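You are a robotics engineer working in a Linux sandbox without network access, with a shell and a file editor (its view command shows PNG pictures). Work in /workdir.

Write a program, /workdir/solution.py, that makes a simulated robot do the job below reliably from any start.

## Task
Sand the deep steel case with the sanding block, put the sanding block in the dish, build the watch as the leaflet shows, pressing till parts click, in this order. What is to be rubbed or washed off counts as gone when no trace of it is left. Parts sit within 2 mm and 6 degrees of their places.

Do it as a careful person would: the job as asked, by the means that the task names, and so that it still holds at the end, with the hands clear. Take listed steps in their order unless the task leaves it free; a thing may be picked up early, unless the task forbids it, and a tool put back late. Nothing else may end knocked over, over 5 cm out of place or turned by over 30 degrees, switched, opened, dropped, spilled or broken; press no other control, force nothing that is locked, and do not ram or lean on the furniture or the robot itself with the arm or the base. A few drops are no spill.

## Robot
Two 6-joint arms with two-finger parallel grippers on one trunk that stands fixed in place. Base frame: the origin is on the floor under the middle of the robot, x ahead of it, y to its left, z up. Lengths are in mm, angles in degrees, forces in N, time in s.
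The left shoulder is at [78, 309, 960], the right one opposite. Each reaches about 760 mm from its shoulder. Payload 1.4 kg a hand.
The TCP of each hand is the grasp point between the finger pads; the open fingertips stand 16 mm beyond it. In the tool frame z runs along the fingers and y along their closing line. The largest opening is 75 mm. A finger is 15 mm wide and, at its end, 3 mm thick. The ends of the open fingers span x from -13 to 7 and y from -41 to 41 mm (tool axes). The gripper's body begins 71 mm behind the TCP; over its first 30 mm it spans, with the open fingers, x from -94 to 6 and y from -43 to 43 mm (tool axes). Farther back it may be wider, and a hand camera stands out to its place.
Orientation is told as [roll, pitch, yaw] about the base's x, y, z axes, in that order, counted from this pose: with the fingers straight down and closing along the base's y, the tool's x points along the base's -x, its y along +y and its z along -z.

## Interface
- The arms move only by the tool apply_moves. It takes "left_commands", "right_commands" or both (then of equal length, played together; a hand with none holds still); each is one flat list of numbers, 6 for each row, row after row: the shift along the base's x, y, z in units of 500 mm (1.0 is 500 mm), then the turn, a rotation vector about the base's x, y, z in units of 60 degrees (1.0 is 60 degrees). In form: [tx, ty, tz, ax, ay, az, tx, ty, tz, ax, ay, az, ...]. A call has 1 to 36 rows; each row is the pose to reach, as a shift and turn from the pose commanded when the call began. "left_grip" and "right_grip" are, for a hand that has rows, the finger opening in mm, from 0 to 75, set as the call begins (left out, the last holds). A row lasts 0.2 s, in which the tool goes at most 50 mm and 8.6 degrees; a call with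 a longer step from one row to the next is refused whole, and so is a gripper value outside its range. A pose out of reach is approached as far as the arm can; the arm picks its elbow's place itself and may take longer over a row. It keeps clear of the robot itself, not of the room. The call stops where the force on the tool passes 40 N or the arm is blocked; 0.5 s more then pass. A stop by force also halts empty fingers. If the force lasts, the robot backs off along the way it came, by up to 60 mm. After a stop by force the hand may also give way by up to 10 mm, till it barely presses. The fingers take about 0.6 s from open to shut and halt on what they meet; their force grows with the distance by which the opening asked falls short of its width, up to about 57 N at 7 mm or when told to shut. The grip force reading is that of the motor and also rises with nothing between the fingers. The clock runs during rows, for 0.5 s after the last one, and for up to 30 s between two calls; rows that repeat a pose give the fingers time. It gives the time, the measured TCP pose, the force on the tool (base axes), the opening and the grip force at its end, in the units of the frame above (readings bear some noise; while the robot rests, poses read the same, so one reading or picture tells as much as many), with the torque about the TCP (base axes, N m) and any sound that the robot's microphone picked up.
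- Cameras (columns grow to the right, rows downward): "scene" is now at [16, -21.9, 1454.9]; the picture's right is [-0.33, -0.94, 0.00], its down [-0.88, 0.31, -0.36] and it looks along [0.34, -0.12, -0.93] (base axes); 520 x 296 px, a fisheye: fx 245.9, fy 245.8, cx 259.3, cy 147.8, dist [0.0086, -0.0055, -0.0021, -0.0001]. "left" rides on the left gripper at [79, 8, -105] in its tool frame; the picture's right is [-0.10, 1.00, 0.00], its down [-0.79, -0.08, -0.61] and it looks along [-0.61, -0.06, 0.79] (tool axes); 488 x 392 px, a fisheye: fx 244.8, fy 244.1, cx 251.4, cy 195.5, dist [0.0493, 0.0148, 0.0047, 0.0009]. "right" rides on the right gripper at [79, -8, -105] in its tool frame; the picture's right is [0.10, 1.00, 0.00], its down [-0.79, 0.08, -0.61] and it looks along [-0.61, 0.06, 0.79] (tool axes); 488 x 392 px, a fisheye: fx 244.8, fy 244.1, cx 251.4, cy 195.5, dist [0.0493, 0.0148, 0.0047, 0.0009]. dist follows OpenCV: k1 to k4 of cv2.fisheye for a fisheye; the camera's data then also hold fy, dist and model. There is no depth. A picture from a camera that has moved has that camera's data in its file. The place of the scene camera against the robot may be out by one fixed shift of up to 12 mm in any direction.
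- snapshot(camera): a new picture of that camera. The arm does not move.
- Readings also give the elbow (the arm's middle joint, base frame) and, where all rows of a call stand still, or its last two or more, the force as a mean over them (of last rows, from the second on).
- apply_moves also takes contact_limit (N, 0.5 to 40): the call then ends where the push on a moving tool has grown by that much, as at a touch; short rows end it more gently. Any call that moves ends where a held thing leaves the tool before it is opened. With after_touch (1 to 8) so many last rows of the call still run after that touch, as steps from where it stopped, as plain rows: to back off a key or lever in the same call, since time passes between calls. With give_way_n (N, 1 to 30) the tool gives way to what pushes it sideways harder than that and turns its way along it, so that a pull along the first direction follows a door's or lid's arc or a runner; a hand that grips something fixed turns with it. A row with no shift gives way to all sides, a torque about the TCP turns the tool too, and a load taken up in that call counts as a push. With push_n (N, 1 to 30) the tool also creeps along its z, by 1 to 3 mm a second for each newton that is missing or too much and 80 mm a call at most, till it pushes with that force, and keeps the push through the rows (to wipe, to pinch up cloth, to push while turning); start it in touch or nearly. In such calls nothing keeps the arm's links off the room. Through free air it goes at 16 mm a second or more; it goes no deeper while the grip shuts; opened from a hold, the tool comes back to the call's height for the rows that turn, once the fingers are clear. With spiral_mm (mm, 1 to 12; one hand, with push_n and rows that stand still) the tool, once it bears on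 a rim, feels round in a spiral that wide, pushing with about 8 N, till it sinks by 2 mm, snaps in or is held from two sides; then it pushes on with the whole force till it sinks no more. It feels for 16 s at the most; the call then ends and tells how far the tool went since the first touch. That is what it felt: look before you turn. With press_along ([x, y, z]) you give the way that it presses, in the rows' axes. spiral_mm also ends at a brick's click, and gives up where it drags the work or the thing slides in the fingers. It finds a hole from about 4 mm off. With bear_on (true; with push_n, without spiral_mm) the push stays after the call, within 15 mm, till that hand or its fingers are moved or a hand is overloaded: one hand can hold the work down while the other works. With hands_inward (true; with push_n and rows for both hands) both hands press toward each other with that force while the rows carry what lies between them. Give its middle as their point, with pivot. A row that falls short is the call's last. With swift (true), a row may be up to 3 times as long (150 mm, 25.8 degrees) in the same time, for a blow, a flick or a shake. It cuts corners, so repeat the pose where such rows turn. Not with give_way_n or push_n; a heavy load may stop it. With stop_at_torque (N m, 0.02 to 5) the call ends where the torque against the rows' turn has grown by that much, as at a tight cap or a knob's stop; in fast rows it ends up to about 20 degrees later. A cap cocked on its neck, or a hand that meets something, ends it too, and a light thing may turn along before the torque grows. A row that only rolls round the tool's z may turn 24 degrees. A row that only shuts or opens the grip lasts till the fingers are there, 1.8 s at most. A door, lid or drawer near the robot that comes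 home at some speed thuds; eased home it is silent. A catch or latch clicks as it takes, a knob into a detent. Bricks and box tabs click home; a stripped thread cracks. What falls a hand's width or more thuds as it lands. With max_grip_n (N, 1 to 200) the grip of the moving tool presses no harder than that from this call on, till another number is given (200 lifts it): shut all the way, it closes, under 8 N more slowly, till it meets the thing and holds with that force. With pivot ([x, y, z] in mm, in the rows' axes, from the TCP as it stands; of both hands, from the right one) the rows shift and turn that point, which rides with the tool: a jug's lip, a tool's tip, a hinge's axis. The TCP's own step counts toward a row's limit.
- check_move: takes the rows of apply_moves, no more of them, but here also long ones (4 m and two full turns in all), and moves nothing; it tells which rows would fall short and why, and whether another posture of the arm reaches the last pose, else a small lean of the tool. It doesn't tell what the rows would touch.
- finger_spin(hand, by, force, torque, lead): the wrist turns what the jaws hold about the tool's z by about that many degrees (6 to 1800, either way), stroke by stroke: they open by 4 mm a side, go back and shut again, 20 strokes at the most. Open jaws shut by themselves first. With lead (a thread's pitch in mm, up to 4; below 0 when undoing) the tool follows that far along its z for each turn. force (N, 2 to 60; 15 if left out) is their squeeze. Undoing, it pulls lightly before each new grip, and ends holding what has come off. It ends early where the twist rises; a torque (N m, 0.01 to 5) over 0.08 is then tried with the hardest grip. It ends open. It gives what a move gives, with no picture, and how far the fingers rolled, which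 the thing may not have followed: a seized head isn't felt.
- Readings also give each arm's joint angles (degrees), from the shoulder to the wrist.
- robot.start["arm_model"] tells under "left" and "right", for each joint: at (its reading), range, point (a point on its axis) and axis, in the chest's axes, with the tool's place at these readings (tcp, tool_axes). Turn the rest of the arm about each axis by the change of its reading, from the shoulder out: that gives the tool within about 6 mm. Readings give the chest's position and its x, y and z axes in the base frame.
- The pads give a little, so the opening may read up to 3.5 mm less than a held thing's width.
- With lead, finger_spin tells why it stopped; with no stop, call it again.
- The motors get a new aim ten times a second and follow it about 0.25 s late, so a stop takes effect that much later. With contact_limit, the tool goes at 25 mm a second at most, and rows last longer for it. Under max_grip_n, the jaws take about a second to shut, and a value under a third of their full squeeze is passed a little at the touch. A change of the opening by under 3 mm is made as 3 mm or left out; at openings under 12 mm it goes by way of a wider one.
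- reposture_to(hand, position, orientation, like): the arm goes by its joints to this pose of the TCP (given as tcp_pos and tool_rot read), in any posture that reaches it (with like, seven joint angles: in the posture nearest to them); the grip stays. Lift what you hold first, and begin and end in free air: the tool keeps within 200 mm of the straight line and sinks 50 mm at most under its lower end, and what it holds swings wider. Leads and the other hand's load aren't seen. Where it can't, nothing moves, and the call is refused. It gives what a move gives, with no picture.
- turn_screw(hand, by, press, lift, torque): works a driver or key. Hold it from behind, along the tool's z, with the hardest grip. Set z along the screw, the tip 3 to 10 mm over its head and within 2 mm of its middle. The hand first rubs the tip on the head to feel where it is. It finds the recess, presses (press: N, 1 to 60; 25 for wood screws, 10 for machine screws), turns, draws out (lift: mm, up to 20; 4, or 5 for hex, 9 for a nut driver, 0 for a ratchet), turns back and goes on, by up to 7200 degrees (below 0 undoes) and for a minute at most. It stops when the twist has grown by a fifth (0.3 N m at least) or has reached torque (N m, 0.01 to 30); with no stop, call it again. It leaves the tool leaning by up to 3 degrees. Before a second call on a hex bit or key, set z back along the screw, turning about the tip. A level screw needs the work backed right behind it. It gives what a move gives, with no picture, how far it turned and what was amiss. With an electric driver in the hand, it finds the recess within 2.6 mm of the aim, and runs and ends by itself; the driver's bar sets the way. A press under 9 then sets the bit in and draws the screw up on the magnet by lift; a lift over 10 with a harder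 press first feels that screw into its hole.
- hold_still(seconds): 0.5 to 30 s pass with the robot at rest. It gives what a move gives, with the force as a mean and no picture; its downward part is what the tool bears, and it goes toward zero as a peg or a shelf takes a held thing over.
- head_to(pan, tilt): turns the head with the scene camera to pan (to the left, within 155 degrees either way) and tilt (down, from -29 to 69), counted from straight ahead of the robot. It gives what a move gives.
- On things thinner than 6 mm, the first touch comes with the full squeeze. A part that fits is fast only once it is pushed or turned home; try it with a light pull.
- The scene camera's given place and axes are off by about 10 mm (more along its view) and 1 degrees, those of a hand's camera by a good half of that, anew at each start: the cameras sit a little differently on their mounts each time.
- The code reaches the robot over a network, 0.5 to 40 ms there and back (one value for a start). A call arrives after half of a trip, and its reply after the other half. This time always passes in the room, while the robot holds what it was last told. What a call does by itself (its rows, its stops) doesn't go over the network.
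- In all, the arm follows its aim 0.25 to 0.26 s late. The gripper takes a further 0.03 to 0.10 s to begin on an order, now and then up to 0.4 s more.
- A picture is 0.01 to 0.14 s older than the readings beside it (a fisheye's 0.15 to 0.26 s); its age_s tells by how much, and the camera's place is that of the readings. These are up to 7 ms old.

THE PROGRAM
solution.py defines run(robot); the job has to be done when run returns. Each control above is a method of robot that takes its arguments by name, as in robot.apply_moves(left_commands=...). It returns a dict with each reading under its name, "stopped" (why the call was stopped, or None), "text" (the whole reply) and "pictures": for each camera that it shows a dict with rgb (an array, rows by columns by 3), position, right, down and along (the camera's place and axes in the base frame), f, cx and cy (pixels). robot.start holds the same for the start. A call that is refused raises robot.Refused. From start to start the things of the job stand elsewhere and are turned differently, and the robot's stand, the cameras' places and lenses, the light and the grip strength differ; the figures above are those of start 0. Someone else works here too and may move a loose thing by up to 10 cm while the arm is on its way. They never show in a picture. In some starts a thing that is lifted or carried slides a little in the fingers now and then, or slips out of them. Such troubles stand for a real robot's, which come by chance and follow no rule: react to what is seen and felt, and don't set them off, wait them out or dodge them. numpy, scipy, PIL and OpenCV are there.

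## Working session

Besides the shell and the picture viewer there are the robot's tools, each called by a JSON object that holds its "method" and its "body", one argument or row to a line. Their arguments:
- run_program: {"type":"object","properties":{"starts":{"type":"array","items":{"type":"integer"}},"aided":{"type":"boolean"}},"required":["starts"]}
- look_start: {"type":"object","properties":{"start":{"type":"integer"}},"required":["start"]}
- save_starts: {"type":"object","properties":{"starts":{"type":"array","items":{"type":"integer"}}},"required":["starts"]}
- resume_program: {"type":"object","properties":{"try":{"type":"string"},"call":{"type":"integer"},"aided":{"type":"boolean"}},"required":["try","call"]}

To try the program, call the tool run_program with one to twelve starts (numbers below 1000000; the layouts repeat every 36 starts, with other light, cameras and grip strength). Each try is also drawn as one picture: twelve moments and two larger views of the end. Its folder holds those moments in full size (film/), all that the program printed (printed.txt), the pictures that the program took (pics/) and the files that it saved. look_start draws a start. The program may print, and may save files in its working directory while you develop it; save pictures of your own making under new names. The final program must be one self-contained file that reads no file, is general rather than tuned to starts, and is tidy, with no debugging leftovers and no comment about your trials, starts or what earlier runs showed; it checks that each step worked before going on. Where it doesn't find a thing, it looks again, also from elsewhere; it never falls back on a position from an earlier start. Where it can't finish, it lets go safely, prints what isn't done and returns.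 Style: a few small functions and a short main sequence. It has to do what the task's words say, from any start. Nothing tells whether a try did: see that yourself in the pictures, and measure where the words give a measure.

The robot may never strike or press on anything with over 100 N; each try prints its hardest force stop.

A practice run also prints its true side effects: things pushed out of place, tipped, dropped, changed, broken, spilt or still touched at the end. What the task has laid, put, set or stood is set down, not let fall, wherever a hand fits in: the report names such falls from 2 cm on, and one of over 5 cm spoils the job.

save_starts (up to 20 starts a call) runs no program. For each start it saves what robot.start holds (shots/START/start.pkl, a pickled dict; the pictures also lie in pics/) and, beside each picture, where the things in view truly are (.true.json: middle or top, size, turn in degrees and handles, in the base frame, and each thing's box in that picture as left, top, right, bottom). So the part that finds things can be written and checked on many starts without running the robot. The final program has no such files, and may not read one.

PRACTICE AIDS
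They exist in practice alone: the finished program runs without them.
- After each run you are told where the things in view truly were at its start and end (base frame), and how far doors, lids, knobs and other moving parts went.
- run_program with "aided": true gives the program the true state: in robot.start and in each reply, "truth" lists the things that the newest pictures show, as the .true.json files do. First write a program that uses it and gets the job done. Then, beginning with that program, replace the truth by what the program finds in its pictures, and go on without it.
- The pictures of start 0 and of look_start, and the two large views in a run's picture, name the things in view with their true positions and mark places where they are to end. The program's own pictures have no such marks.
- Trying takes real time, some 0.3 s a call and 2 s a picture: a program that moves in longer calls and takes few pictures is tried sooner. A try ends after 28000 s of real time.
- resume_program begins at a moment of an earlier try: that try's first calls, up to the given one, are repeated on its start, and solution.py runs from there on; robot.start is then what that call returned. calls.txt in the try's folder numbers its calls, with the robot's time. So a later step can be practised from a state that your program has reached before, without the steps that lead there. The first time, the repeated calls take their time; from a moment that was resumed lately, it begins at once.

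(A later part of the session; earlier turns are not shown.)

```bash
cd /workdir && cat src/00* src/10_* src/20_* src/25_* 2>/dev/null
```

```text
"""Sands the watch case, puts the sanding block in the dish and builds the watch."""
from functools import cached_property

import cv2
import numpy as np
from numpy.linalg import inv, norm
from scipy.ndimage import gaussian_filter1d
from scipy.optimize import linprog
from scipy.signal import fftconvolve
from scipy.spatial.transform import Rotation

# ------------------------------------------------------------------ frames (4x4; mm and degrees)

UP = np.array([0.0, 0.0, 1.0])
FINGERS_DOWN = np.diag([-1.0, 1.0, -1.0])
TABLE = 740.0  # the level that each arm's readings are tied to when it looks at the holder


class Trouble(Exception):
    """A step did not work."""


def frame(rot=np.eye(3), pos=(0, 0, 0)):
    pose = np.eye(4)
    pose[:3, :3], pose[:3, 3] = rot, pos
    return pose


def turn(vector):
    return Rotation.from_rotvec(vector, degrees=True).as_matrix()


def turn_of(pose):
    return Rotation.from_matrix(pose[..., :3, :3]).as_rotvec(degrees=True)


def at(x=0.0, y=0.0, z=0.0, yaw=0.0):
    return frame(turn([0, 0, yaw]), (x, y, z))


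def yaw_of(pose):
    """Taken from the y axis, so that a tool's yaw does not depend on its lean."""
    return np.degrees(np.arctan2(-pose[..., 0, 1], pose[..., 1, 1]))


def tilt_of(pose):
    return np.degrees(np.arccos(np.clip(pose[2, 2], -1, 1)))


def levelled(pose, z=None):
    return at(pose[0, 3], pose[1, 3], pose[2, 3] if z is None else z, yaw_of(pose))


def carry(pose, points):
    return np.asarray(points, float) @ pose[:3, :3].T + pose[:3, 3]


def wrap(angle):
    return (angle + 180) % 360 - 180


def apart(a, b):
    """Distance of two frames, seen from above."""
    return norm(a[:2, 3] - b[:2, 3])


def between(start, end, share):
    return frame(turn(share * turn_of(end @ inv(start))) @ start[:3, :3],
                 start[:3, 3] + share * (end[:3, 3] - start[:3, 3]))


def rect(x0, x1, y0, y1):
    return np.array([[x0, y0], [x1, y0], [x1, y1], [x0, y1]], float)


def rounded(half_x, half_y, radius, steps=5):
    angles = np.radians([90 * (corner + share) for corner in range(4) for share in np.linspace(0, 1, steps)])
    centres = np.repeat([[1, 1], [-1, 1], [-1, -1], [1, -1]], steps, 0) * [half_x - radius, half_y - radius]
    return centres + radius * np.c_[np.cos(angles), np.sin(angles)]


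def disc(radius, x=0.0, y=0.0, sides=48):
    angles = np.arange(sides) * 2 * np.pi / sides
    return [x, y] + radius / np.cos(np.pi / sides) * np.c_[np.cos(angles), np.sin(angles)]


# ------------------------------------------------------------------ shapes

# How the colour changes from outside an edge to inside it
YELLOW, WOOD, BLUE, WHITE = (.5, .5, -1), (.7, 0, -.7), (-.8, 0, .4), (0, .2, .6)
LIGHT, DARK, PLATE, LEATHER = (.33, .33, .33), (-.33, -.33, -.33), (0, 0, -1), (0, -.6, -.4)
STEEL, LUG, CHINA, GOLD, EITHER = (-.5, -.5, 1), (-.3, -.3, 1), (.7, .2, -.3), (.6, .4, -.2), (0, 0, 0)
VEIL = (130, 135, 130)  # not a change, but the colour that the glass draws its background to


def prism_edges(outline, foot, top, rim=None, crease=None, base=None, gap=2.5):
    """Samples of a prism's top outline, of its top edges seen from the front and of its foot.

    Each row holds a point, its tangent, two normals (the edge shows where just one of them faces
    the camera), the way out and the colour change.
    """
    rows = []
    for start, end in zip(outline, np.roll(outline, -1, 0)):
        along = np.r_[(end - start) / norm(end - start), 0]
        out = np.cross(along, UP)
        count = max(1, round(norm(end - start) / gap))
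        for share in (np.arange(count) + .5) / count:
            point = start + share * (end - start)
            kinds = ((top, UP, out, out + UP, rim), (top, UP, -out, out, crease), (foot, out, -UP, out - UP, base))
            rows += [[*point, z, *along, *one, *other, *way, *colour]
                     for z, one, other, way, colour in kinds if colour]
    return np.reshape(rows, (-1, 18))


def flat_edges(outline, z, colour, gap=2.5):
    """Samples of an outline that is drawn on a level face."""
    return prism_edges(outline, z, z, colour, colour, gap=gap)


class Prism:
    """A convex solid, given by its outline (counterclockwise) and heights, and the edges it shows."""

    def __init__(self, outline, foot, top, *colours, **options):
        self.edges = prism_edges(outline, foot, top, *colours, **options)
        self.corners = np.array([[*point, z] for point in outline for z in (foot, top)])
        out = (np.roll(outline, -1, 0) - outline) @ [[0, -1], [1, 0]]
        out /= norm(out, axis=1)[:, None]
        self.normals = np.vstack([UP, -UP, np.c_[out, np.zeros(len(out))]])
        self.offsets = np.r_[top, -foot, (out * outline).sum(1)]

    def hides(self, points, eye, grow):
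        """Which points have this solid between them and the eye."""
        height = points @ self.normals.T - self.offsets - grow
        rate = (eye - points) @ self.normals.T
        cross = -height / np.where(abs(rate) < 1e-9, 1e-9, rate)
        enter = np.where(rate < 0, cross, 0).max(1, initial=0)
        return enter < np.where(rate >= 0, cross, 1).min(1, initial=1)


def spots(outline, gap=5):
    """Points along an outline."""
    return prism_edges(outline, 0, 0, EITHER, gap=gap)[:, :2]


class Thing:
    """A rigid thing. Its frame lies in its foot; pose is None until it is found.

    It is searched at these yaws by its looks: (material, outline) pairs at the given height. The
    material lies along each outline but the last, which runs around the thing and is free of it.
    """

    def __init__(self, name, solids, marks=(), looks=(), height=0.0, yaws=(0,), levels=(0,)):
        self.name, self.solids = name, solids
        self.edges = np.vstack([solid.edges for solid in solids] + list(marks))
        self.corners = np.reshape([corner for solid in solids for corner in solid.corners], (-1, 3))
        self.looks = [(material, spots(outline)) for material, outline in looks]
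        self.height, self.yaws, self.levels = height, yaws, levels
        self.centre = (self.corners.min(0, initial=99) + self.corners.max(0, initial=-99)) / 2
        self.pose = None

    @property
    def middle(self):
        return carry(self.pose, self.centre)


class Part(Thing):
    """A thing to be gripped, with this width and force, at one of its grips (frames for the fingertips).

    The fingers may sink so far below a grip. A part of the watch is let go at its seat on the case.
    """

    def __init__(self, *shape, width, grips, force=15, sink=0.0, seat=None, **search):
        super().__init__(*shape, **search)
        self.width, self.grips, self.force, self.sink, self.seat = width, grips, force, sink, seat


CASE_FOOT, RIM = 21.7, 11.3  # how high the holder bears the case, and the case's own height
DISH_FLOOR = 4
HALF_TURN, FULL_TURN = range(0, 180, 6), range(0, 360, 6)


def side_grips(height, places):
    return [at(x, 0, height, yaw) for x in places for yaw in (0, 180)]


def mirrored(half):
    return np.array([(x, -y) for x, y in half] + [(x, y) for x, y in half[::-1] if y], float)


def make_holder():
    """The holder has the case's middle as its origin; x points to the crown and y to twelve o'clock."""
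    return Thing("holder", [
        Prism(rect(-32.2, 30.4, -144.1, 104.5), 0, 6.8, PLATE, LIGHT, gap=4),
        Prism(rect(-24.8, 24.8, -22.7, 22.7), 6.8, 21.4, YELLOW, LIGHT, YELLOW),
        Prism(rect(-5.4, 5.4, -138.1, 98.2), 6.8, 21.6, YELLOW, LIGHT),
        *(Prism(disc(2.6, x, y, 8), 21.4, 28.5) for x in (-17.5, 17.5) for y in (-16.5, 16.5))],
        looks=[("yellow", rect(-2, 2, -130, -35)), ("yellow", rect(-2, 2, 35, 90)), ("yellow", rect(-45, 18, -150, 110))],
        height=19, yaws=range(-45, 46, 3))


def make_case():
    ring = disc(1, sides=12)
    wall = [Prism(np.array([18.4 * a, 20.8 * a, 20.8 * b, 18.4 * b]), 0, RIM) for a, b in zip(ring, np.roll(ring, -1, 0))]
    lugs = [rect(*sorted((10.9 * x, 13.6 * x)), *sorted((17 * y, 29.6 * y))) for x in (1, -1) for y in (1, -1)]
    return Thing("case", [Prism(disc(19, sides=12), 0, 2.6), *wall, Prism(rect(21, 26.5, -2.5, 2.5), 2, 7),
                          *(Prism(lug, 1, 5.4) for lug in lugs)],
                 [prism_edges(disc(21.4), 2.4, 9.3, None, None, STEEL), *(flat_edges(lug, 5.4, LUG, 1.3) for lug in lugs)])


def make_trays():
    board = Thing("parts board", [Prism(rect(-67.6, 67.6, -60, 60), 0, 7.6, WOOD, LIGHT, gap=3),
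                                  *(Prism(disc(14, x, y, 16), 7.6, 17) for x in (-35, 35) for y in (-28, 28))],
                  looks=[("wood", rect(-62, 62, -54, 54)), ("wood", rect(-76, 76, -69, 69))], height=7, yaws=HALF_TURN)
    rest = Thing("strap rest", [Prism(rect(-59.7, 59.7, -44.7, 44.7), 0, 8.5, WOOD, LIGHT, gap=3),
                                Prism(rect(-42, 42, -38, 38), 8.5, 17)],
                 looks=[("wood", rect(-54, 54, -39, 39)), ("wood", rect(-68, 68, -54, 54))], height=8, yaws=HALF_TURN)
    walls = [rect(-45, 45, y, y + 4) for y in (-40, 36)] + [rect(x, x + 4, -40, 40) for x in (-45, 41)]
    dish = Thing("dish", [Prism(rounded(44, 39, 17), 0, DISH_FLOOR), *(Prism(wall, DISH_FLOOR, 14) for wall in walls)],
                 [prism_edges(rounded(44.8, 39.4, 17), 0, 15.4, CHINA)],
                 [("white", rounded(39, 34, 14)), ("white", rounded(56, 51, 24))], 13, HALF_TURN)
    return board, rest, dish


def make_block():
    return Part("sanding block", [Prism(rect(-21.3, 21.3, -12.3, 12.3), 0, 22, PLATE)],
                [flat_edges(rect(-17.3, 17.3, -6.8, 6.8), 22, YELLOW, 1.5)],
                [("yellow", rect(-14, 14, -4, 4)), ("dark", rect(-20, 20, -11, 11)), ("yellow", rect(-23, 23, -13, 13))],
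                22, HALF_TURN, width=24.5, grips=side_grips(6, [0]), force=200)


def make_round_parts():
    def part(name, solids, marks, looks, height, width, grip, seat):
        return Part(name, solids, marks, looks, height, levels=(0, 17), width=width,
                    grips=[at(z=grip, yaw=yaw) for yaw in range(0, 360, 15)], seat=at(z=seat))

    face = [("blue", disc(16, sides=16)), ("blue", disc(23.5, sides=16))]
    return (part("movement ring", [Prism(disc(18.7), 0, 4.1, WHITE, WHITE)],
                 [flat_edges(disc(14.35)[::-1], 4.1, WHITE)], [], 4, 36.5, .8, RIM + 1),
            part("dial", [Prism(disc(18.05), 5.2, 6.35, BLUE, BLUE), Prism(disc(13, sides=16), 0, 5.2)],
                 [], face, 6, 36, 2.8, RIM - 1.3),
            part("glass", [Prism(disc(20.35), 1.4, 3.7, VEIL, None, VEIL)], [], [], 3, 39, .8, RIM),
            part("bezel", [Prism(disc(22.7), 0, 6.3, EITHER)],
                 [flat_edges(disc(18.75)[::-1], 6.8, GOLD)], [], 6, 45.5, 2.2, RIM - .5))


def make_straps():
    """A strap has the end that goes between the lugs as its origin, and x along it."""
    def strap(name, half, length, marks, places, side):
        looks = [("leather", rect(20, 50, -4, 4)), ("leather", rect(3, length - 3, -5, 5)),
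                 ("leather", rect(-7, length + 9, -16, 16))]
        return Part(name, [Prism(mirrored(half), 0, 3.6, LEATHER, None, LEATHER, gap=2)], marks, looks, 3, FULL_TURN,
                    (0, 17), width=19, grips=side_grips(1.5, places), force=12, sink=6,
                    seat=at(0, 22.8 * side, 0, 90 * side))

    buckle = [prism_edges(rect(69, 85, -11.5, 11.5), 0, 2.6, EITHER, gap=1.5),
              *(flat_edges(rect(71, 83.3, y, y + 9)[::-1], 2.6, EITHER, 1.5) for y in (-9.8, .8))]
    tail = [(0, 10), (100.5, 9.3), (106.5, 7.7), (111.5, 4.5), (113.5, 0)]
    return (strap("buckle strap", [(0, 10), (70, 9)], 70, buckle, [27, 37, 46], 1),
            strap("tail strap", tail, 110, [], [35, 50, 65, 80], -1))
```

```bash
cd /workdir && cat src/30_* src/35_*
```

```text
# ------------------------------------------------------------------ pictures

TABLE_COLOUR = np.array([130.0, 152.0, 182.0])  # pictures are balanced so that the table looks like this
# Each material's log(red / green), log(blue / green) and log(green), and how much these vary
MATERIALS = {"table": ((-.13, .16, 5.0), (.04, .05, .35)), "yellow": ((.02, -.7, 5.3), (.08, .2, .4)),
             "dark": ((-.03, .05, 4.4), (.04, .07, .3)), "wood": ((.13, -.2, 5.0), (.05, .07, .35)),
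             "leather": ((.16, -.02, 4.35), (.06, .06, .3)), "white": ((-.03, .03, 5.45), (.04, .05, .2)),
             "blue": ((-.3, .45, 4.4), (.11, .13, .35)), "grey": ((.02, -.07, 5.0), (.04, .05, .15))}


def colour_balance(view):
    """The gain that gives the table, the bluest of the large things in view, its colour."""
    colours = view.picture["rgb"][view.hidden == 0] + 1.0
    colours = colours[colours.sum(1) > 200]
    blueness = (colours[:, 2] - colours[:, 0]) / colours.sum(1)
    return TABLE_COLOUR / np.median(colours[blueness > np.percentile(blueness, 85)], 0)


def camera_pose(picture):
    left, _, right = np.linalg.svd(np.array([picture["right"], picture["down"], picture["along"]]).T)
    return frame(left @ right, picture["position"])


class View:
    """A fisheye picture with the camera's pose in the room."""

    def __init__(self, picture, pose, balance=1.0, angles=None):
        self.picture, self.pose, self.balance, self.angles = picture, pose, balance, angles
        self.things = []  # those that were seen in it
        self.hidden = (cv2.blur(picture["rgb"].max(2), (5, 5)) < 4).astype(np.uint8)
        self.hidden = cv2.dilate(self.hidden, np.ones((9, 9)))

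    @cached_property
    def rgb(self):
        return (self.picture["rgb"] * self.balance).astype(np.float32)

    @cached_property
    def materials(self):
        """For each material, how likely each pixel is of it."""
        red, green, blue = np.log(cv2.GaussianBlur(self.rgb, (0, 0), .6) + 8).transpose(2, 0, 1)
        colour = np.dstack([red - green, blue - green, green])
        likeness = np.array([(1 + (((colour - mean) / spread) ** 2).sum(2) / 4) ** -3
                             for mean, spread in MATERIALS.values()], np.float32)
        return dict(zip(MATERIALS, likeness / (likeness.sum(0) + .004)))

    def project(self, points):
        lens, local = self.picture, carry(inv(self.pose), points)
        radius = np.hypot(local[..., 0], local[..., 1]) + 1e-12
        angle = np.arctan2(radius, local[..., 2])
        scale = angle * np.polyval([*lens["dist"][::-1], 1], angle ** 2) / radius
        return local[..., :2] * scale[..., None] * [lens["f"], lens["fy"]] + [lens["cx"], lens["cy"]]

    def hide(self, corners):
        hull = cv2.convexHull(np.round(self.project(corners)).astype(np.int32))
        cv2.fillConvexPoly(self.hidden, hull, 1)
        cv2.polylines(self.hidden, [hull], True, 1, 4)

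    def shows(self, pixels):
        column, row = np.moveaxis(np.round(pixels).astype(int), -1, 0)
        rows, columns = self.hidden.shape
        inside = (column > 3) & (column < columns - 4) & (row > 3) & (row < rows - 4)
        return inside & (self.hidden[row * inside, column * inside] == 0)

    def sharpness(self, points):
        """How many pixels a square millimetre of a level face covers there."""
        sight = self.pose[:3, 3] - points
        return self.shows(self.project(points)) * self.picture["f"] ** 2 * sight[..., 2] / norm(sight, axis=-1) ** 3

    def sample(self, pixels, image=None):
        return cv2.remap(self.rgb if image is None else image, pixels.astype(np.float32), None, cv2.INTER_CUBIC,
                         borderMode=cv2.BORDER_REPLICATE)

    def visible_edges(self, thing, pose, others):
        """The thing's edge samples that the camera can see, and how many it could see at best."""
        eye = carry(inv(pose), self.pose[:3, 3])
        sight = thing.edges[:, :3] - eye
        edges = thing.edges[(thing.edges[:, 6:9] * sight).sum(1) * (thing.edges[:, 9:12] * sight).sum(1) < 0]
        for solid in thing.solids:
            edges = edges[~solid.hides(edges[:, :3], eye, -.4)]
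        possible = len(edges)
        edges = edges[self.shows(self.project(carry(pose, edges[:, :3])))]
        for other in others:
            back = inv(other.pose)
            for solid in other.solids:
                edges = edges[~solid.hides(carry(back @ pose, edges[:, :3]), carry(back, self.pose[:3, 3]), -.3)]
        return edges, possible

    def trace(self, edges, pose, reach):
        """Looks for each edge sample within so many pixels: gives its place, normal and strength."""
        points = carry(pose, edges[:, :3])
        pixels = self.project(points)
        along, out = (self.project(points + .1 * edges[:, k:k + 3] @ pose[:3, :3].T) - pixels for k in (3, 12))
        along /= norm(along, axis=1)[:, None] + 1e-12
        normal = along[:, ::-1] * [1, -1]
        normal *= np.sign((out * normal).sum(1))[:, None]
        steps = np.arange(-reach - 2.5, reach + 2.6, .5)
        line = pixels[:, None] + steps[:, None] * normal[:, None]
        profile = np.mean([self.sample(line + side * along[:, None]) for side in (-1.3, 0, 1.3)], 0)
        colour, blur = edges[:, None, 15:], 1.0
        if colour.max() > 2:
            hue, light = colour - colour.mean(2, keepdims=True), profile.mean(2, keepdims=True)
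            hue = hue - profile + light
            colour, blur = 2 * hue / (norm(hue, axis=2, keepdims=True) + 10) + np.interp(light, [55, 100], [.8, 0]), 2.0
        change = -2 * gaussian_filter1d(profile, blur, axis=1, order=1, mode="nearest")
        score = np.where(colour.any(2), (change * colour).sum(2), norm(change, axis=2) / 1.7)
        peaks = np.maximum(score, 0) * (score >= np.roll(score, 1, 1)) * (score > np.roll(score, -1, 1))
        best = 4 + np.argmax((np.sqrt(peaks) * np.exp(-.5 * (steps / reach) ** 2))[:, 4:-4], 1)
        rows = np.arange(len(best))
        before, peak, after = (score[rows, best + k] for k in (-1, 0, 1))
        fine = np.clip(.5 * (before - after) / np.minimum(before - 2 * peak + after, -1e-6), -1, 1)
        return pixels + (steps[best] + .5 * fine)[:, None] * normal, normal, peaks[rows, best]

    def fit(self, thing, guess, spread, reaches=(5, 3, 2, 2), others=()):
        """Fits the thing's edges; spread is the doubt of the guess (shifts, then turns, in its axes).

        Gives the pose and the share of the edges that were found there.
        """
        state, doubt = np.zeros(6), np.array(spread, float) ** -2

        def pose(values):
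            return guess @ frame(turn(values[3:]), values[:3])

        def misses(values):
            return ((self.project(carry(pose(values), edges[:, :3])) - pixels) * normal).sum(1)

        for reach in reaches:
            edges, possible = self.visible_edges(thing, pose(state), others)
            if len(edges) < 6:
                return guess, 0.0
            pixels, normal, strength = self.trace(edges, pose(state), reach)
            for _ in range(4):
                miss = misses(state)
                slope = np.array([misses(state + 1e-3 * unit) - miss for unit in np.eye(6)]) * 1e3
                weight = np.clip(strength / 8, 0, 1) ** 2 / (1 + (4 * miss / reach) ** 2) ** 2 * 4 / reach ** 2
                state -= np.linalg.solve(slope * weight @ slope.T + np.diag(doubt),
                                         slope @ (weight * miss) + doubt * state)
        found = (abs(misses(state)) < .8) & (strength > 3)
        return pose(state), found.sum() / max(len(found), .35 * possible)



# ------------------------------------------------------------------ searching

CELL = 2.0
GRID = np.stack(np.meshgrid(np.arange(100, 800, CELL), np.arange(-650, 550, CELL), indexing="ij"), -1)


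def cells(points):
    """Indices of the map's cells under these points."""
    index = np.clip((points[..., :2] - GRID[0, 0]) / CELL + .5, 0, np.subtract(GRID.shape[:2], 1)).astype(int)
    return index[..., 0], index[..., 1]


def level(z):
    return np.dstack([GRID, np.full(GRID.shape[:2], z)])


def by_colours(view, thing, pixels, clear):
    """Rows of x, y, yaw and how well the colours there agree with the thing's looks; pixels are those of the map."""
    maps = {material: np.where(clear, view.sample(pixels, view.materials[material]), .3) for material, _ in thing.looks}
    material, points = thing.looks[0]
    starts = GRID[maps[material] > .5]
    starts, found = starts[::len(starts) // 2500 + 1], []
    for yaw in thing.yaws:
        spin = turn([0, 0, yaw])[:2, :2].T
        origins = starts - points[0] @ spin
        shares = [maps[material][cells(origins[:, None] + spots @ spin)].mean(1) for material, spots in thing.looks]
        found.append(np.c_[origins, np.full(len(origins), yaw), np.prod(shares[:-1], 0) * (1 - shares[-1]) ** 2])
    return np.vstack(found)


def by_roundness(view, thing, pixels, clear):
    """The same for a round part that shines or is clear: how well the edges there follow its outline."""
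    picture = cv2.GaussianBlur(view.sample(pixels), (0, 0), .6)
    picture -= .85 * picture.mean(2, keepdims=True)
    slope = np.gradient(picture, axis=0) + 1j * np.gradient(picture, axis=1)
    offsets = CELL * (np.arange(-14, 15)[:, None] + 1j * np.arange(-14, 15))
    band = np.exp(-(abs(offsets) - thing.width / 2) ** 2 / 4)
    scores = fftconvolve(clear * (slope ** 2).sum(2) / ((abs(slope) ** 2).sum(2) + 1.5),
                         band / band.sum() * np.exp(-2j * np.angle(offsets)), "same").real
    return np.dstack([GRID, 0 * scores, scores])[scores > .3]


def likely_poses(view, thing, z):
    """A few poses at this height where the view looks most like the thing."""
    points, best = level(z + thing.height), []
    found = (by_colours if thing.looks else by_roundness)(view, thing, view.project(points), view.sharpness(points) > .15)
    while len(best) < 6 and found[:, 3].max(initial=0) > .12:
        x, y, yaw, _ = found[found[:, 3].argmax()]
        best.append(at(x, y, z, yaw))
        found = found[(norm(found[:, :2] - [x, y], axis=1) > 12) | (abs(wrap(found[:, 2] - yaw)) > 40)]
    return best


def height_map(things):
    """How high these things stand over the table."""
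    heights = np.zeros(GRID.shape[:2], np.float32)
    solids = [carry(thing.pose, solid.corners) for thing in things for solid in thing.solids]
    for corners in sorted(solids, key=lambda corners: corners[:, 2].mean()):
        outline = np.round((corners[:, 1::-1] - GRID[0, 0, ::-1]) / CELL * 16).astype(np.int32)
        cv2.fillConvexPoly(heights, cv2.convexHull(outline), max(corners[1::2, 2].mean() - TABLE, 1), shift=4)
    return heights


def resting(thing, pose, heights):
    """The pose in which the thing rests on these heights, under or over its given one."""
    middle = thing.edges[:, :2].mean(0)
    sole = np.vstack([(thing.edges[:, :2] - middle) * share for share in (.5, .95)])
    centre = levelled(pose @ at(*middle), TABLE)
    under = heights[cells(carry(centre, np.c_[sole, 0 * sole[:, 0]]))]
    rise_x, rise_y, z = linprog([0, 0, 1], -np.c_[sole, np.ones(len(sole))], -under, bounds=[(-.6, .6)] * 2 + [(0, 99)]).x
    return centre @ frame(turn(np.degrees(np.arctan([rise_y, -rise_x, 0]))), z * UP) @ at(*-middle)


def likeness(view, thing, pose):
    """How well the colours at this pose agree with the thing's looks."""
    shares = []
    for material, points in thing.looks[:-1]:
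        pixels = view.project(carry(pose, np.c_[points, np.full(len(points), thing.height)]))
        shown = view.shows(pixels)
        shares.append(view.sample(pixels[None], view.materials[material])[0, shown].sum() / max(shown.sum(), 3))
    return np.prod(np.clip(shares, 0, 1)) ** (1 / len(shares))


def turned_to_twelve(view, pose):
    """The dial's pose with y toward twelve o'clock, from its hands at ten past ten and its ring of numerals."""
    def brightness(marks):
        radius, angle, z = np.transpose(marks)
        angles = np.radians(yaws[:, None] + angle)
        pixels = view.project(carry(pose, np.dstack([radius * np.cos(angles), radius * np.sin(angles), z + 0 * angles])))
        shown = view.shows(pixels)
        return (view.sample(pixels)[..., 0] * shown).sum(1) / np.maximum(shown.sum(1), 1)

    yaws = np.arange(0, 360, .5)
    hands = brightness([(radius, angle, 7) for radius in range(3, 10) for angle in (32, 146)])
    numerals = brightness([(radius, angle, 6.35) for radius in (11.7, 12.7, 13.7) for angle in range(0, 360, 30)])
    return pose @ at(yaw=yaws[np.argmax(gaussian_filter1d(hands + 3 * numerals, 4, mode="wrap"))])


def turned_to_lugs(view, case, pose):
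    """The case's pose turned to where its lugs show best; this needs a view along them."""
    def contrast(yaw):
        outside, inside = (view.sample(view.project(carry(pose @ at(yaw=yaw), lugs[:, :3] + side * lugs[:, 12:15]))[None])[0]
                           for side in (.6, -.6))
        change = ((inside - outside) * LUG).sum(1)
        return (change / np.sqrt(abs(change) + 4)).sum()

    lugs = view.visible_edges(case, pose, ())[0]
    lugs = lugs[norm(lugs[:, :2], axis=1) > 23] * np.r_[np.ones(14), 0, np.ones(3)]
    if len(lugs) < 10:
        return pose
    yaws = np.arange(-12, 12.1, .5)
    return pose @ at(yaw=yaws[np.argmax(gaussian_filter1d([contrast(yaw) for yaw in yaws], 2))])
```

```bash
cd /workdir && cat src/40_* src/50_* src/60_*
```

```text
# ------------------------------------------------------------------ the arms

JOINTS = [0, 1, 3, 4, 5, 6]  # the third reading is no joint on these arms
STIFFNESS = np.array([80, 80, 80, 10, 10, 10.0])  # N m a radian
SAG = np.array([0, -.18, .12, -.39, 0, 0])  # degrees that a joint gives for each mm that a degree lifts the tool
TIP = (0, 0, 17)  # between the fingertips
CRUISE = TABLE + 46  # nothing but the leaflets stands this high


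def fingertips(yaw, lean):
    """The tool's pose with its fingertips' lowest corner at the origin; lean points them away from the camera."""
    corner, inset = np.interp(lean, [-8, 8], [-5.5, 6.5]), np.interp(lean, [-25, -8, 8, 30], [-1, -3, 3, 1.5])
    tool = frame(turn([0, -lean, 0]) @ FINGERS_DOWN) @ at(-corner, 0, -17)
    return at(yaw=yaw) @ at(-inset) @ tool


def finger_outline(width):
    """The fingers' outline as the hand camera sees it, in the tool's frame."""
    rows, sight = [], np.array([-.5, 0, .86])
    lines = (((6.5, 2.62, 16), (6.5, 7.39, -10.86), (0, 1, 0), 12), ((6.5, .3, 16), (6.5, 2.3, 16), (0, 0, 1), 4),
             ((6.5, 7.39, -10.86), (6.65, 15.12, -30), (0, 1, 0), 20), ((6.5, 0, 16), (-5.57, 0, 16), (0, -1, 0), 5),
             ((-5.57, 0, 16), (-30, .68, -12), (0, -1, 0), 20))
    for side in ([1, 1, 1], [1, -1, 1]):
        for start, end, out, count in lines:
            start, end = (np.add(point, [0, width / 2, 0]) * side for point in (start, end))
            rows += [[*(start + share * (end - start)), *(end - start) / norm(end - start), *sight, *-sight,
                      *np.multiply(out, side), *DARK] for share in (np.arange(count) + .5) / count]
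    return Thing("fingers", [], [np.array(rows)])


def hand_hulls(width):
    """Corners of the convex pieces of the hand: two for each finger, the body and the camera."""
    tip = [(x, y, 16) for x in (6.5, -5.6) for y in (0, 2.6)]
    middle = [(x, y, -11) for x in (6.5, -30) for y in (0, 7.4)]
    root = [(7, 0, -56), (7, 27, -56), (-60, 0, -40), (-60, 20, -50)]
    fingers = [np.add(piece, [0, width / 2, 0]) * [1, side, 1]
               for side in (1, -1) for piece in (tip + middle, middle + root)]
    body = [(x, y, z) for x in (-94, -45, 8) for y in (-66, 0, 66) for z in (-60, -100)]
    camera = [(x, y, z) for x in (65, 101) for y in (-28, 28) for z in (-92, -125)]
    return [*fingers, np.array(body, float), np.array(camera, float)]


class Chain:
    """An arm's kinematics; each method takes any number of poses at once."""

    def __init__(self, model, chest):
        self.home, self.limits = np.array(model["at"])[JOINTS], np.array(model["range"])[JOINTS]
        self.axes = np.array(model["axis"])[JOINTS]
        self.axes /= norm(self.axes, axis=1)[:, None]
        self.points = np.array(model["point"])[JOINTS] + chest
        left, _, right = np.linalg.svd(np.array(model["tool_axes"]).T)
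        self.tool = frame(left @ right, np.add(model["tcp"], chest))

    def forward(self, angles):
        """The tool's pose and how it changes with each joint (mm and degrees a degree)."""
        pose = np.broadcast_to(np.eye(4), (*angles.shape[:-1], 4, 4))
        axes, points = [], []
        for k, (axis, point) in enumerate(zip(self.axes, self.points)):
            axes.append(pose[..., :3, :3] @ axis)
            points.append(pose[..., :3, :3] @ point + pose[..., :3, 3])
            cross = np.zeros((4, 4))
            cross[:3, :3], cross[:3, 3] = np.cross(np.eye(3), axis), np.cross(point, axis)
            angle = np.radians(angles[..., k] - self.home[k])[..., None, None]
            pose = pose @ (np.eye(4) + np.sin(angle) * cross + (1 - np.cos(angle)) * cross @ cross)
        pose = pose @ self.tool
        rates = [np.concatenate([np.radians(np.cross(axis, pose[..., :3, 3] - point)), axis], -1)
                 for axis, point in zip(axes, points)]
        return pose, np.stack(rates, -1)

    def bearing(self, pose):
        return np.degrees(np.arctan2(pose[..., 1, 3] - self.points[0, 1], pose[..., 0, 3] - self.points[0, 0]))

    def solve(self, pose):
        """Joint angles for a pose; far beyond the limits where it is out of reach."""
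        swing = self.bearing(pose) - self.bearing(self.tool)
        angles = np.broadcast_to([0, 50, 60, 60, 90, 0.0], (*pose.shape[:-2], 6)).copy()
        angles[..., 0] = wrap(self.home[0] + swing * self.axes[0, 2])
        angles[..., 5] = wrap(self.home[5] + (yaw_of(pose) - yaw_of(self.tool) - swing) * self.axes[5, 2])
        for _ in range(14):
            now, rates = self.forward(angles)
            miss = np.concatenate([pose[..., :3, 3] - now[..., :3, 3], turn_of(pose @ inv(now))], -1)
            step = np.linalg.solve(rates + 1e-9 * np.eye(6), miss[..., None])[..., 0]
            angles += step * 20 / np.maximum(abs(step).max(-1, keepdims=True), 20)
        return np.where(abs(miss).max(-1, keepdims=True) < .05, angles, 999)

    def room(self, angles):
        """Degrees to the nearest limit or to a nearly straight elbow."""
        return np.minimum(angles - self.limits[:, 0] - [0, 0, 10, 0, 0, 0], self.limits[:, 1] - angles).min(-1)


class Arm:
    """One arm. Its joints are read with offsets and its place with a shift; looks at known things tell both."""

    def __init__(self, robot, side):
        self.robot, self.side = robot, side
        self.chain = Chain(robot.start["arm_model"][side], np.array(robot.start["chest position"]))
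        self.errors = np.array([0, -2.1, 1.2, .8, 0, 0, 6, 0, -3])
        self.doubt = np.diag([1.5, .7, .7, 2.5, 2.5, 3, 20, 20, 10]) ** 2
        self.balance, self.tied, self.heard = 1.0, False, ""
        self.shunned = []  # tool poses at which something went wrong
        self.load = self.held = None  # the thing in the fingers, and its pose in the tool's frame
        self.note(robot.start)
        self.aim = self.read
        self.mount = self.find_mount(robot.start["pictures"][side])

    def find_mount(self, picture):
        """Where the camera truly sits on the hand, from the outline of the fingers."""
        given = inv(self.read) @ camera_pose(picture)
        view, fingers = View(picture, given), finger_outline(self.width)
        fits = [view.fit(fingers, at(*shift), (4, 4, 4, .5, .5, .5), (16, 12, 8, 5, 3, 2))
                for shift in (np.zeros(3), *6 * np.eye(3), *-6 * np.eye(3))]
        return inv(max(fits, key=lambda fit: fit[1])[0]) @ given

    def note(self, reply):
        rot = Rotation.from_euler("xyz", reply[self.side + "_tool_rot"], degrees=True).as_matrix()
        self.read = frame(rot @ FINGERS_DOWN, reply[self.side + "_tcp_pos"])
        self.angles = self.chain.solve(self.read)
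        if self.angles[0] == 999:
            self.angles = np.array(reply[self.side + "_joint angles"])[JOINTS]
        self.width = reply[self.side + "_grip_width"]
        self.heard += "".join(line for line in reply["text"].splitlines() if line.startswith("heard"))

    def sag(self, angles):
        return SAG * self.chain.forward(angles)[1][..., 2, :]

    def truly(self, angles, errors):
        """Where the tool truly is at these readings of the joints."""
        pose = self.chain.forward(angles + errors[..., :6] + self.sag(angles))[0]
        pose[..., :3, 3] += errors[..., 6:]
        return pose

    def joints(self, pose):
        """What the joints read when the tool truly is at this pose."""
        angles = self.chain.solve(at(*-self.errors[6:]) @ pose) - self.errors[:6]
        return angles - self.sag(angles - self.sag(angles))

    @property
    def pose(self):
        return self.truly(self.angles, self.errors)

    def look(self):
        picture = self.robot.snapshot(camera=self.side)["pictures"][self.side]
        view = View(picture, self.pose @ self.mount, self.balance, self.angles)
        for hull in hand_hulls(self.width)[:-1]:
            view.hide(carry(self.pose, hull))
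        return view

    def anchor(self, view, seen, known):
        """Learns from a fixed thing that is seen elsewhere than it is known to be."""
        trials = self.errors + 1e-2 * np.vstack([np.zeros(9), np.eye(9)])
        gaps = inv(known) @ self.truly(view.angles, trials) @ self.mount @ inv(view.pose) @ seen
        misses = np.c_[gaps[:, :3, 3], turn_of(gaps)]
        rates = (misses[1:] - misses[0]).T * 1e2
        noise = np.array([.15, .15, .2, .15, .25, .1]) * max(norm(view.pose[:3, 3] - seen[:3, 3]) / 170, 1) ** 2
        self.doubt += np.diag([.1, .1, .1, .2, .2, .2, .3, .3, .3]) ** 2
        gain = self.doubt @ rates.T @ inv(rates @ self.doubt @ rates.T + np.diag(noise ** 2))
        self.errors = self.errors - gain @ misses[0]
        self.doubt -= gain @ rates @ self.doubt
        view.pose = self.truly(view.angles, self.errors) @ self.mount

    def play(self, aims, step=45, opening=None, **options):
        """Commands these poses (as the motors read them) at up to step mm a row; tells whether all were run."""
        if opening is not None:
            options[self.side + "_grip"] = float(np.clip(opening, 0, 75))
        path = []
        for start, end in zip([self.aim, *aims], aims):
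            count = int(max(norm(end[:3, 3] - start[:3, 3]) / step, norm(turn_of(end @ inv(start))) / 8)) + 1
            path += [between(start, end, (k + 1) / count) for k in range(count)]
        for first in range(0, len(path), 36):
            rows = path[first:first + 36]
            options[self.side + "_commands"] = [
                float(number) for aim in rows
                for number in (*(aim[:3, 3] - self.aim[:3, 3]) / 500, *turn_of(aim @ inv(self.aim)) / 60)]
            reply = self.robot.apply_moves(**options)
            self.note(reply)
            stopped = reply["stopped"] or "out of reach" in reply["text"]
            self.aim = self.read if stopped else rows[-1]
            if self.load and self.width < self.load.width - 6:
                lost, self.load = self.load, None
                lost.pose = levelled(self.pose @ self.held, TABLE)
                raise Trouble(f"the {lost.name} slipped out")
            if stopped:
                return False
        return True

    def rise(self, by, step=12):
        return self.play([at(z=by) @ self.aim] * 2, step)

    def grip(self, opening, rows=4, **options):
        return self.play([self.aim] * rows, opening=opening, **options)

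    def lowest(self, poses):
        """The height of the lowest point of the fingertips and the load, at these tool poses."""
        points = [TIP, *(carry(self.held, self.load.corners) if self.load else ())]
        return (poses[..., 2, :3] @ np.transpose(points)).min(-1) + poses[..., 2, 3]

    def travel(self, pose, opening=None):
        """Rises over the things on the table and swings by the joints to a pose, or to over it."""
        if self.lowest(self.pose) < CRUISE - 5:
            self.rise(CRUISE - self.lowest(self.pose))
        goal = self.joints(at(z=max(CRUISE - self.lowest(pose), 0)) @ pose)
        if self.chain.room(goal) < -8:
            raise Trouble(f"the {self.side} arm can't reach")
        rows = int(1.6 * norm((goal - self.angles) / [3, 3, 3, 5, 5, 5])) + 2
        shares = np.sin(np.arange(rows + 1) / rows * np.pi / 2) ** 2
        path = self.chain.forward(self.angles + shares[:, None] * (goal - self.angles))[0]
        path[:, 2, 3] += np.interp(shares, [0, 1], self.lowest(path[[0, -1]])) - self.lowest(path)
        if not self.play([*path[1:], path[-1]], opening=opening):
            raise Trouble(f"the {self.side} arm was stopped on its way")
        if norm(self.aim[:3, 3] - self.read[:3, 3]) > 7:
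            self.aim = self.read

    def park(self):
        pose = at(260, 420 * np.sign(self.chain.points[0, 1]), TABLE + 180) @ fingertips(0, 0)
        if apart(self.pose, pose) > 40:
            self.travel(pose)

    def arrive(self, pose):
        """Comes down on a pose with all joints moving, and makes up for the lag that they show on the way."""
        angles = self.joints(pose)
        starts = self.joints(np.array([frame(turn([*tilt, 0]) @ pose[:3, :3], pose[:3, 3] + 19 * UP)
                                       for tilt in disc(4, sides=12)]))
        best = np.argmax(np.minimum(abs(starts - angles).min(1), self.chain.room(starts) + 3))
        start, end = self.chain.forward(np.array([starts[best], angles]))[0]
        self.play([start, start, *[between(start, end, .6)] * 2], 8)
        lag = frame((self.aim @ inv(self.read))[:3, :3] @ end[:3, :3], end[:3, 3] + self.aim[:3, 3] - self.read[:3, 3])
        self.play([lag] * 2, 3)

    def straining(self, angles, force, point):
        """The aim at which the soft joints, held at these angles, put just this force on a point of the tool."""
        pose, rates = self.chain.forward(angles)
        moment = np.cross(pose[..., :3, :3] @ point, force)
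        torques = (np.concatenate([np.degrees(force), moment], -1)[..., None] * rates).sum(-2)
        return self.chain.forward(angles + np.degrees(torques / 1000 / STIFFNESS))[0]


# ------------------------------------------------------------------ what lies where

FOUND = .45  # the score from which a thing counts as seen


class Bench:
    """The arms, the things and the bare places of the table."""

    def __init__(self, robot):
        self.arms = [Arm(robot, side) for side in ("left", "right")]
        self.holder, self.case, self.block = make_holder(), make_case(), make_block()
        self.board, self.rest, self.dish = self.trays = make_trays()
        self.ring, self.dial, self.glass, self.bezel = self.round_parts = make_round_parts()
        self.buckle, self.tail = self.straps = make_straps()
        self.loose = [*self.trays, self.block, self.tail, self.buckle, self.dial, self.ring, self.bezel, self.glass]
        self.things = [self.holder, self.case, *self.loose]
        self.bare = np.zeros(GRID.shape[:2], np.uint8)
        self.active = None

    def use(self, arm):
        if arm is not self.active:
            self.arms[arm is self.arms[0]].park()
            self.active = arm

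    def holding(self, thing):
        return next((arm for arm in self.arms if arm.load is thing), None)

    def others(self, thing):
        return [other for other in self.things if other is not thing and other.pose is not None]

    def look(self, arm):
        """Takes a picture and sets by it the arm's errors, its load, the things nearby and the bare places."""
        view = arm.look()
        if not arm.tied:
            arm.balance = view.balance = colour_balance(view)
        if arm.load:
            arm.load.pose = arm.pose @ arm.held
        self.tie(arm, view)
        if arm.load:
            self.watch_load(view, arm)
        for thing in self.loose:
            if thing.pose is not None and thing is not arm.load and norm(thing.middle - arm.pose[:3, 3]) < 150:
                self.detect([view], thing, anywhere=False)
        if arm.tied:
            points = level(TABLE)
            bare = (view.sharpness(points) > .1) & (view.sample(view.project(points), view.materials["table"]) > .5)
            self.bare |= cv2.morphologyEx(bare.astype(np.uint8), cv2.MORPH_OPEN, np.ones((4, 4)))
        return view

    def tie(self, arm, view):
        """The holder is fixed, level and square to the table: it shows how the arm's readings are off."""
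        holder = self.holder
        guesses = [holder.pose] if arm.tied else likely_poses(view, holder, TABLE)
        seen, quality = max((view.fit(holder, guess, (10, 10, 10, 3, 3, 3), (14, 8, 5, 3, 2, 2), self.others(holder))
                             for guess in guesses), key=lambda fit: fit[1], default=(None, 0))
        if quality < .62 or view.shows(view.project(carry(seen, holder.edges[:, :3]))).mean() < .55:
            return
        if holder.pose is None:
            holder.pose = at(*seen[:2, 3], TABLE, 15 * round(yaw_of(seen) / 15))
            self.case.pose = holder.pose @ at(z=CASE_FOOT)
        arm.anchor(view, seen, holder.pose)
        arm.tied = True

    def fit(self, view, thing, guess, ground):
        """A loose thing's score and pose in this view, near a guess; ground is the map of what it may lie on."""
        spread, seat = (6, 6, 1.5, 1, 1, 5), getattr(thing, "seat", None)
        if seat is not None and apart(self.case.pose @ seat, guess) < 6:
            guess, spread = levelled(guess, (self.case.pose @ seat)[2, 3]), (3, 3, .3, .5, .5, 3)
        elif thing in self.trays:
            spread = (6, 6, 4, 1.5, 1.5, 5)
            if np.mean(ground[cells(carry(guess, thing.edges[:, :3]))] > 0) > .3:
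                return 0.0, guess
        else:
            height, guess = carry(guess, thing.centre)[2], resting(thing, guess, ground)
            if abs(carry(guess, thing.centre)[2] - height) > 11:
                return 0.0, guess
        pose, quality = view.fit(thing, guess, spread, (8, 5, 3, 2, 2), self.others(thing))
        if any(type(other) is Part and other in self.loose and norm(other.middle - carry(pose, thing.centre)) < 12
               for other in self.others(thing) if thing not in self.trays):
            return 0.0, pose
        shown = np.minimum(view.sharpness(carry(pose, thing.edges[:, :3])) / .8, 1).mean()
        score = quality * shown ** .3 * (.5 + likeness(view, thing, pose) / 2 if thing.looks else np.sqrt(quality))
        return score, turned_to_twelve(view, pose) if thing is self.dial else pose

    def detect(self, views, thing, anywhere=True):
        """Looks for a thing in these views, at its last place or anywhere around; tells whether it shows."""
        above = self.loose[self.loose.index(thing):] + [arm.load for arm in self.arms]
        ground = height_map([other for other in self.others(thing) if other not in above])
        best = FOUND, None, None
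        for view in views:
            guesses = [] if thing.pose is None else [thing.pose]
            for z in thing.levels * anywhere:
                guesses += [pose for pose in likely_poses(view, thing, TABLE + z)
                            if thing.pose is None or apart(pose, thing.pose) < 230]
            best = max([best, *((*self.fit(view, thing, guess, ground), view) for guess in guesses)], key=lambda fit: fit[0])
        _, pose, view = best
        if view:
            thing.pose = pose
            view.things.append(thing)
        return bool(view)

    def watch_load(self, view, arm):
        """Measures how the thing sits in the fingers."""
        thing = arm.load
        thing.pose = arm.pose @ arm.held
        pose, quality = view.fit(thing, thing.pose, (2.5, 2.5, 1.2, 2.5, 2.5, 2), (8, 5, 3, 2, 2), self.others(thing))
        if quality > .3:
            thing.pose = turned_to_twelve(view, pose) if thing is self.dial else pose
            arm.held = inv(arm.pose) @ thing.pose

    def heights(self, skip):
        """Two maps of heights over the table: of the known things, and of what else may stand there."""
        hidden = (self.bare == 0) & (height_map(self.others(None)) == 0)
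        depth = CELL * cv2.distanceTransform(hidden.astype(np.uint8), cv2.DIST_L2, 5).clip(0, 200)
        behind = np.inf if self.holder.pose is None else self.holder.pose[0, 3] + 60
        unknown = np.clip(2.3 * (depth - 3), 0, np.where(GRID[..., 0] > behind, 270, 26))
        return height_map(self.others(skip)), unknown


# ------------------------------------------------------------------ planning

LEANS = (-15, -6, 2, 8, 14, 20, 25, 30, 35, 39)
RELAY = 9  # what it costs to set a thing down and take it anew


def hand_points(width):
    """Points on the hand that meet the things on the table first."""
    hulls = hand_hulls(width)
    lower = [tips + share * (middles - tips) for hull in hulls[0:4:2] for tips, middles in [(hull[:4], hull[4:])]
             for share in (0, .1, .2, .35, .55, .8)]
    return np.vstack([*lower, *((points[:2] + points[2:]) / 2 for points in lower), *hulls[1:]])


def pose_costs(arm, poses, width, heights):
    """What speaks against each of these tool poses; infinite where it is out of reach or meets something."""
    flat = poses.reshape(-1, 4, 4)
    costs = np.full(len(flat), np.inf)
    room = arm.chain.room(arm.joints(flat))
    near = np.flatnonzero(room > 3)
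    if len(near):
        room = np.minimum(room[near], 5 + arm.chain.room(arm.joints(at(z=CRUISE - TABLE) @ flat[near])))
        points = (flat[near] @ np.c_[hand_points(width), np.ones(len(hand_points(width)))].T).transpose(0, 2, 1)
        known, unknown = heights
        hit, close, doubtful, tall = (
            (layer[cells(points)] + TABLE - points[..., 2]).max(1).clip(0) for layer in
            (known, cv2.dilate(known, np.ones((5, 5))), unknown, np.where(unknown > 26, unknown + 10, 0)))
        lean = -np.degrees(np.arcsin(flat[near, 2, 0]))
        cost = ((lean - 8) / 12) ** 2 + 5 * np.clip(1 - room / 18, 0, 1) ** 2 + .2 * close + .6 * hit + .1 * doubtful
        for pose in arm.shunned:
            cost += 5 * ((norm((flat[near] - pose)[:, :3, 3], axis=1) < 9) & (norm(turn_of(flat[near] @ inv(pose)), axis=1) < 10))
        costs[near] = np.where((room > 0) & (hit < 7) & (tall < 3), cost, np.inf)
    return costs.reshape(poses.shape[:-2])


def cheapest(bench, poses, width, extra=0.0, skip=None, arms=None):
    """The arm and the tool pose that serve best; an arm that is at work is liked better."""
    heights = bench.heights(skip)
    costs = np.array([pose_costs(arm, poses, width, heights) + extra + .7 * (arm is not bench.active)
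                      for arm in arms or bench.arms])
    arm, index = np.unravel_index(costs.argmin(), costs.shape)
    if costs.min() == np.inf:
        raise Trouble("no arm gets there")
    return (arms or bench.arms)[arm], index


def free_spots(bench, thing):
    """A few poses for each yaw where the thing has room on the bare table before the holder."""
    clear = CELL * cv2.distanceTransform(bench.bare & (bench.heights(thing)[0] == 0), cv2.DIST_L2, 5)
    middles = GRID[::10, ::10].reshape(-1, 2)
    middles = middles[(middles[:, 0] < bench.holder.pose[0, 3] - 50) & (abs(middles[:, 1]) < 260)]
    points, spots = thing.edges[:, :2], []
    for yaw in range(0, 360, 30):
        pose = at(0, 0, TABLE, yaw) @ at(*-thing.corners.mean(0)[:2])
        room = clear[cells(middles[:, None] + points @ pose[:2, :2].T + pose[:2, 3])].min(1)
        order = np.argsort(norm(middles - [340, 0], axis=1) - 6 * np.minimum(room, 25))
        spots += [at(*middles[k]) @ pose for k in order[room[order] > 14][:25:8]]
    return np.array(spots)


def route(bench, thing, places, extra=0.0, then=None):
    """The arm, its hold (the tool's pose on the thing) and the index of the place to go for.

    Where no hold serves both ends, a free spot to change the hold at is given instead of the index.
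    A hold that also serves for one of the places in then is liked better.
    """
    def costs(arm, poses, holds):
        return pose_costs(arm, poses[:, None] @ holds, thing.width + 9, heights)

    def best(goals, toll):
        choices = [(np.inf, None, None, None)]
        for arm, (holds, first) in starts.items():
            total = first + costs(arm, goals, holds) + np.reshape(toll, (-1, 1))
            goal, hold = np.unravel_index(total.argmin(), total.shape)
            choices.append((total.min(), arm, holds[hold], goal))
        return min(choices, key=lambda choice: choice[0])

    heights = bench.heights(thing)
    every = np.array([grip @ fingertips(0, lean) for grip in thing.grips for lean in LEANS])
    starts = {arm: (inv(arm.held)[None], np.zeros(1)) for arm in bench.arms if arm.load is thing}
    for arm in [] if starts else bench.arms:
        first = costs(arm, thing.pose[None], every)[0] + .7 * (arm is not bench.active)
        first += .5 * (norm(turn_of(inv(arm.pose) @ thing.pose @ every), axis=1) > 4)
        if then is not None:
            first += np.minimum(costs(arm, then, every).min(0), RELAY)
        if first.min() < np.inf:
            keep = np.argsort(first)[:min(90, np.isfinite(first).sum())]
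            starts[arm] = every[keep], first[keep]
    cost, arm, hold, index = best(places, extra)
    spots = free_spots(bench, thing) if cost > RELAY + 3 else []
    if len(spots):
        onward = np.min([(costs(arm, spots, every) + (costs(arm, places, every) + np.reshape(extra, (-1, 1))).min(0)).min(1)
                         for arm in bench.arms], 0)
        relay = best(spots, onward + RELAY)
        if relay[0] < cost:
            return relay[1], relay[2], spots[relay[3]]
    if cost == np.inf:
        raise Trouble(f"no hold on the {thing.name} serves")
    return arm, hold, int(index)
```

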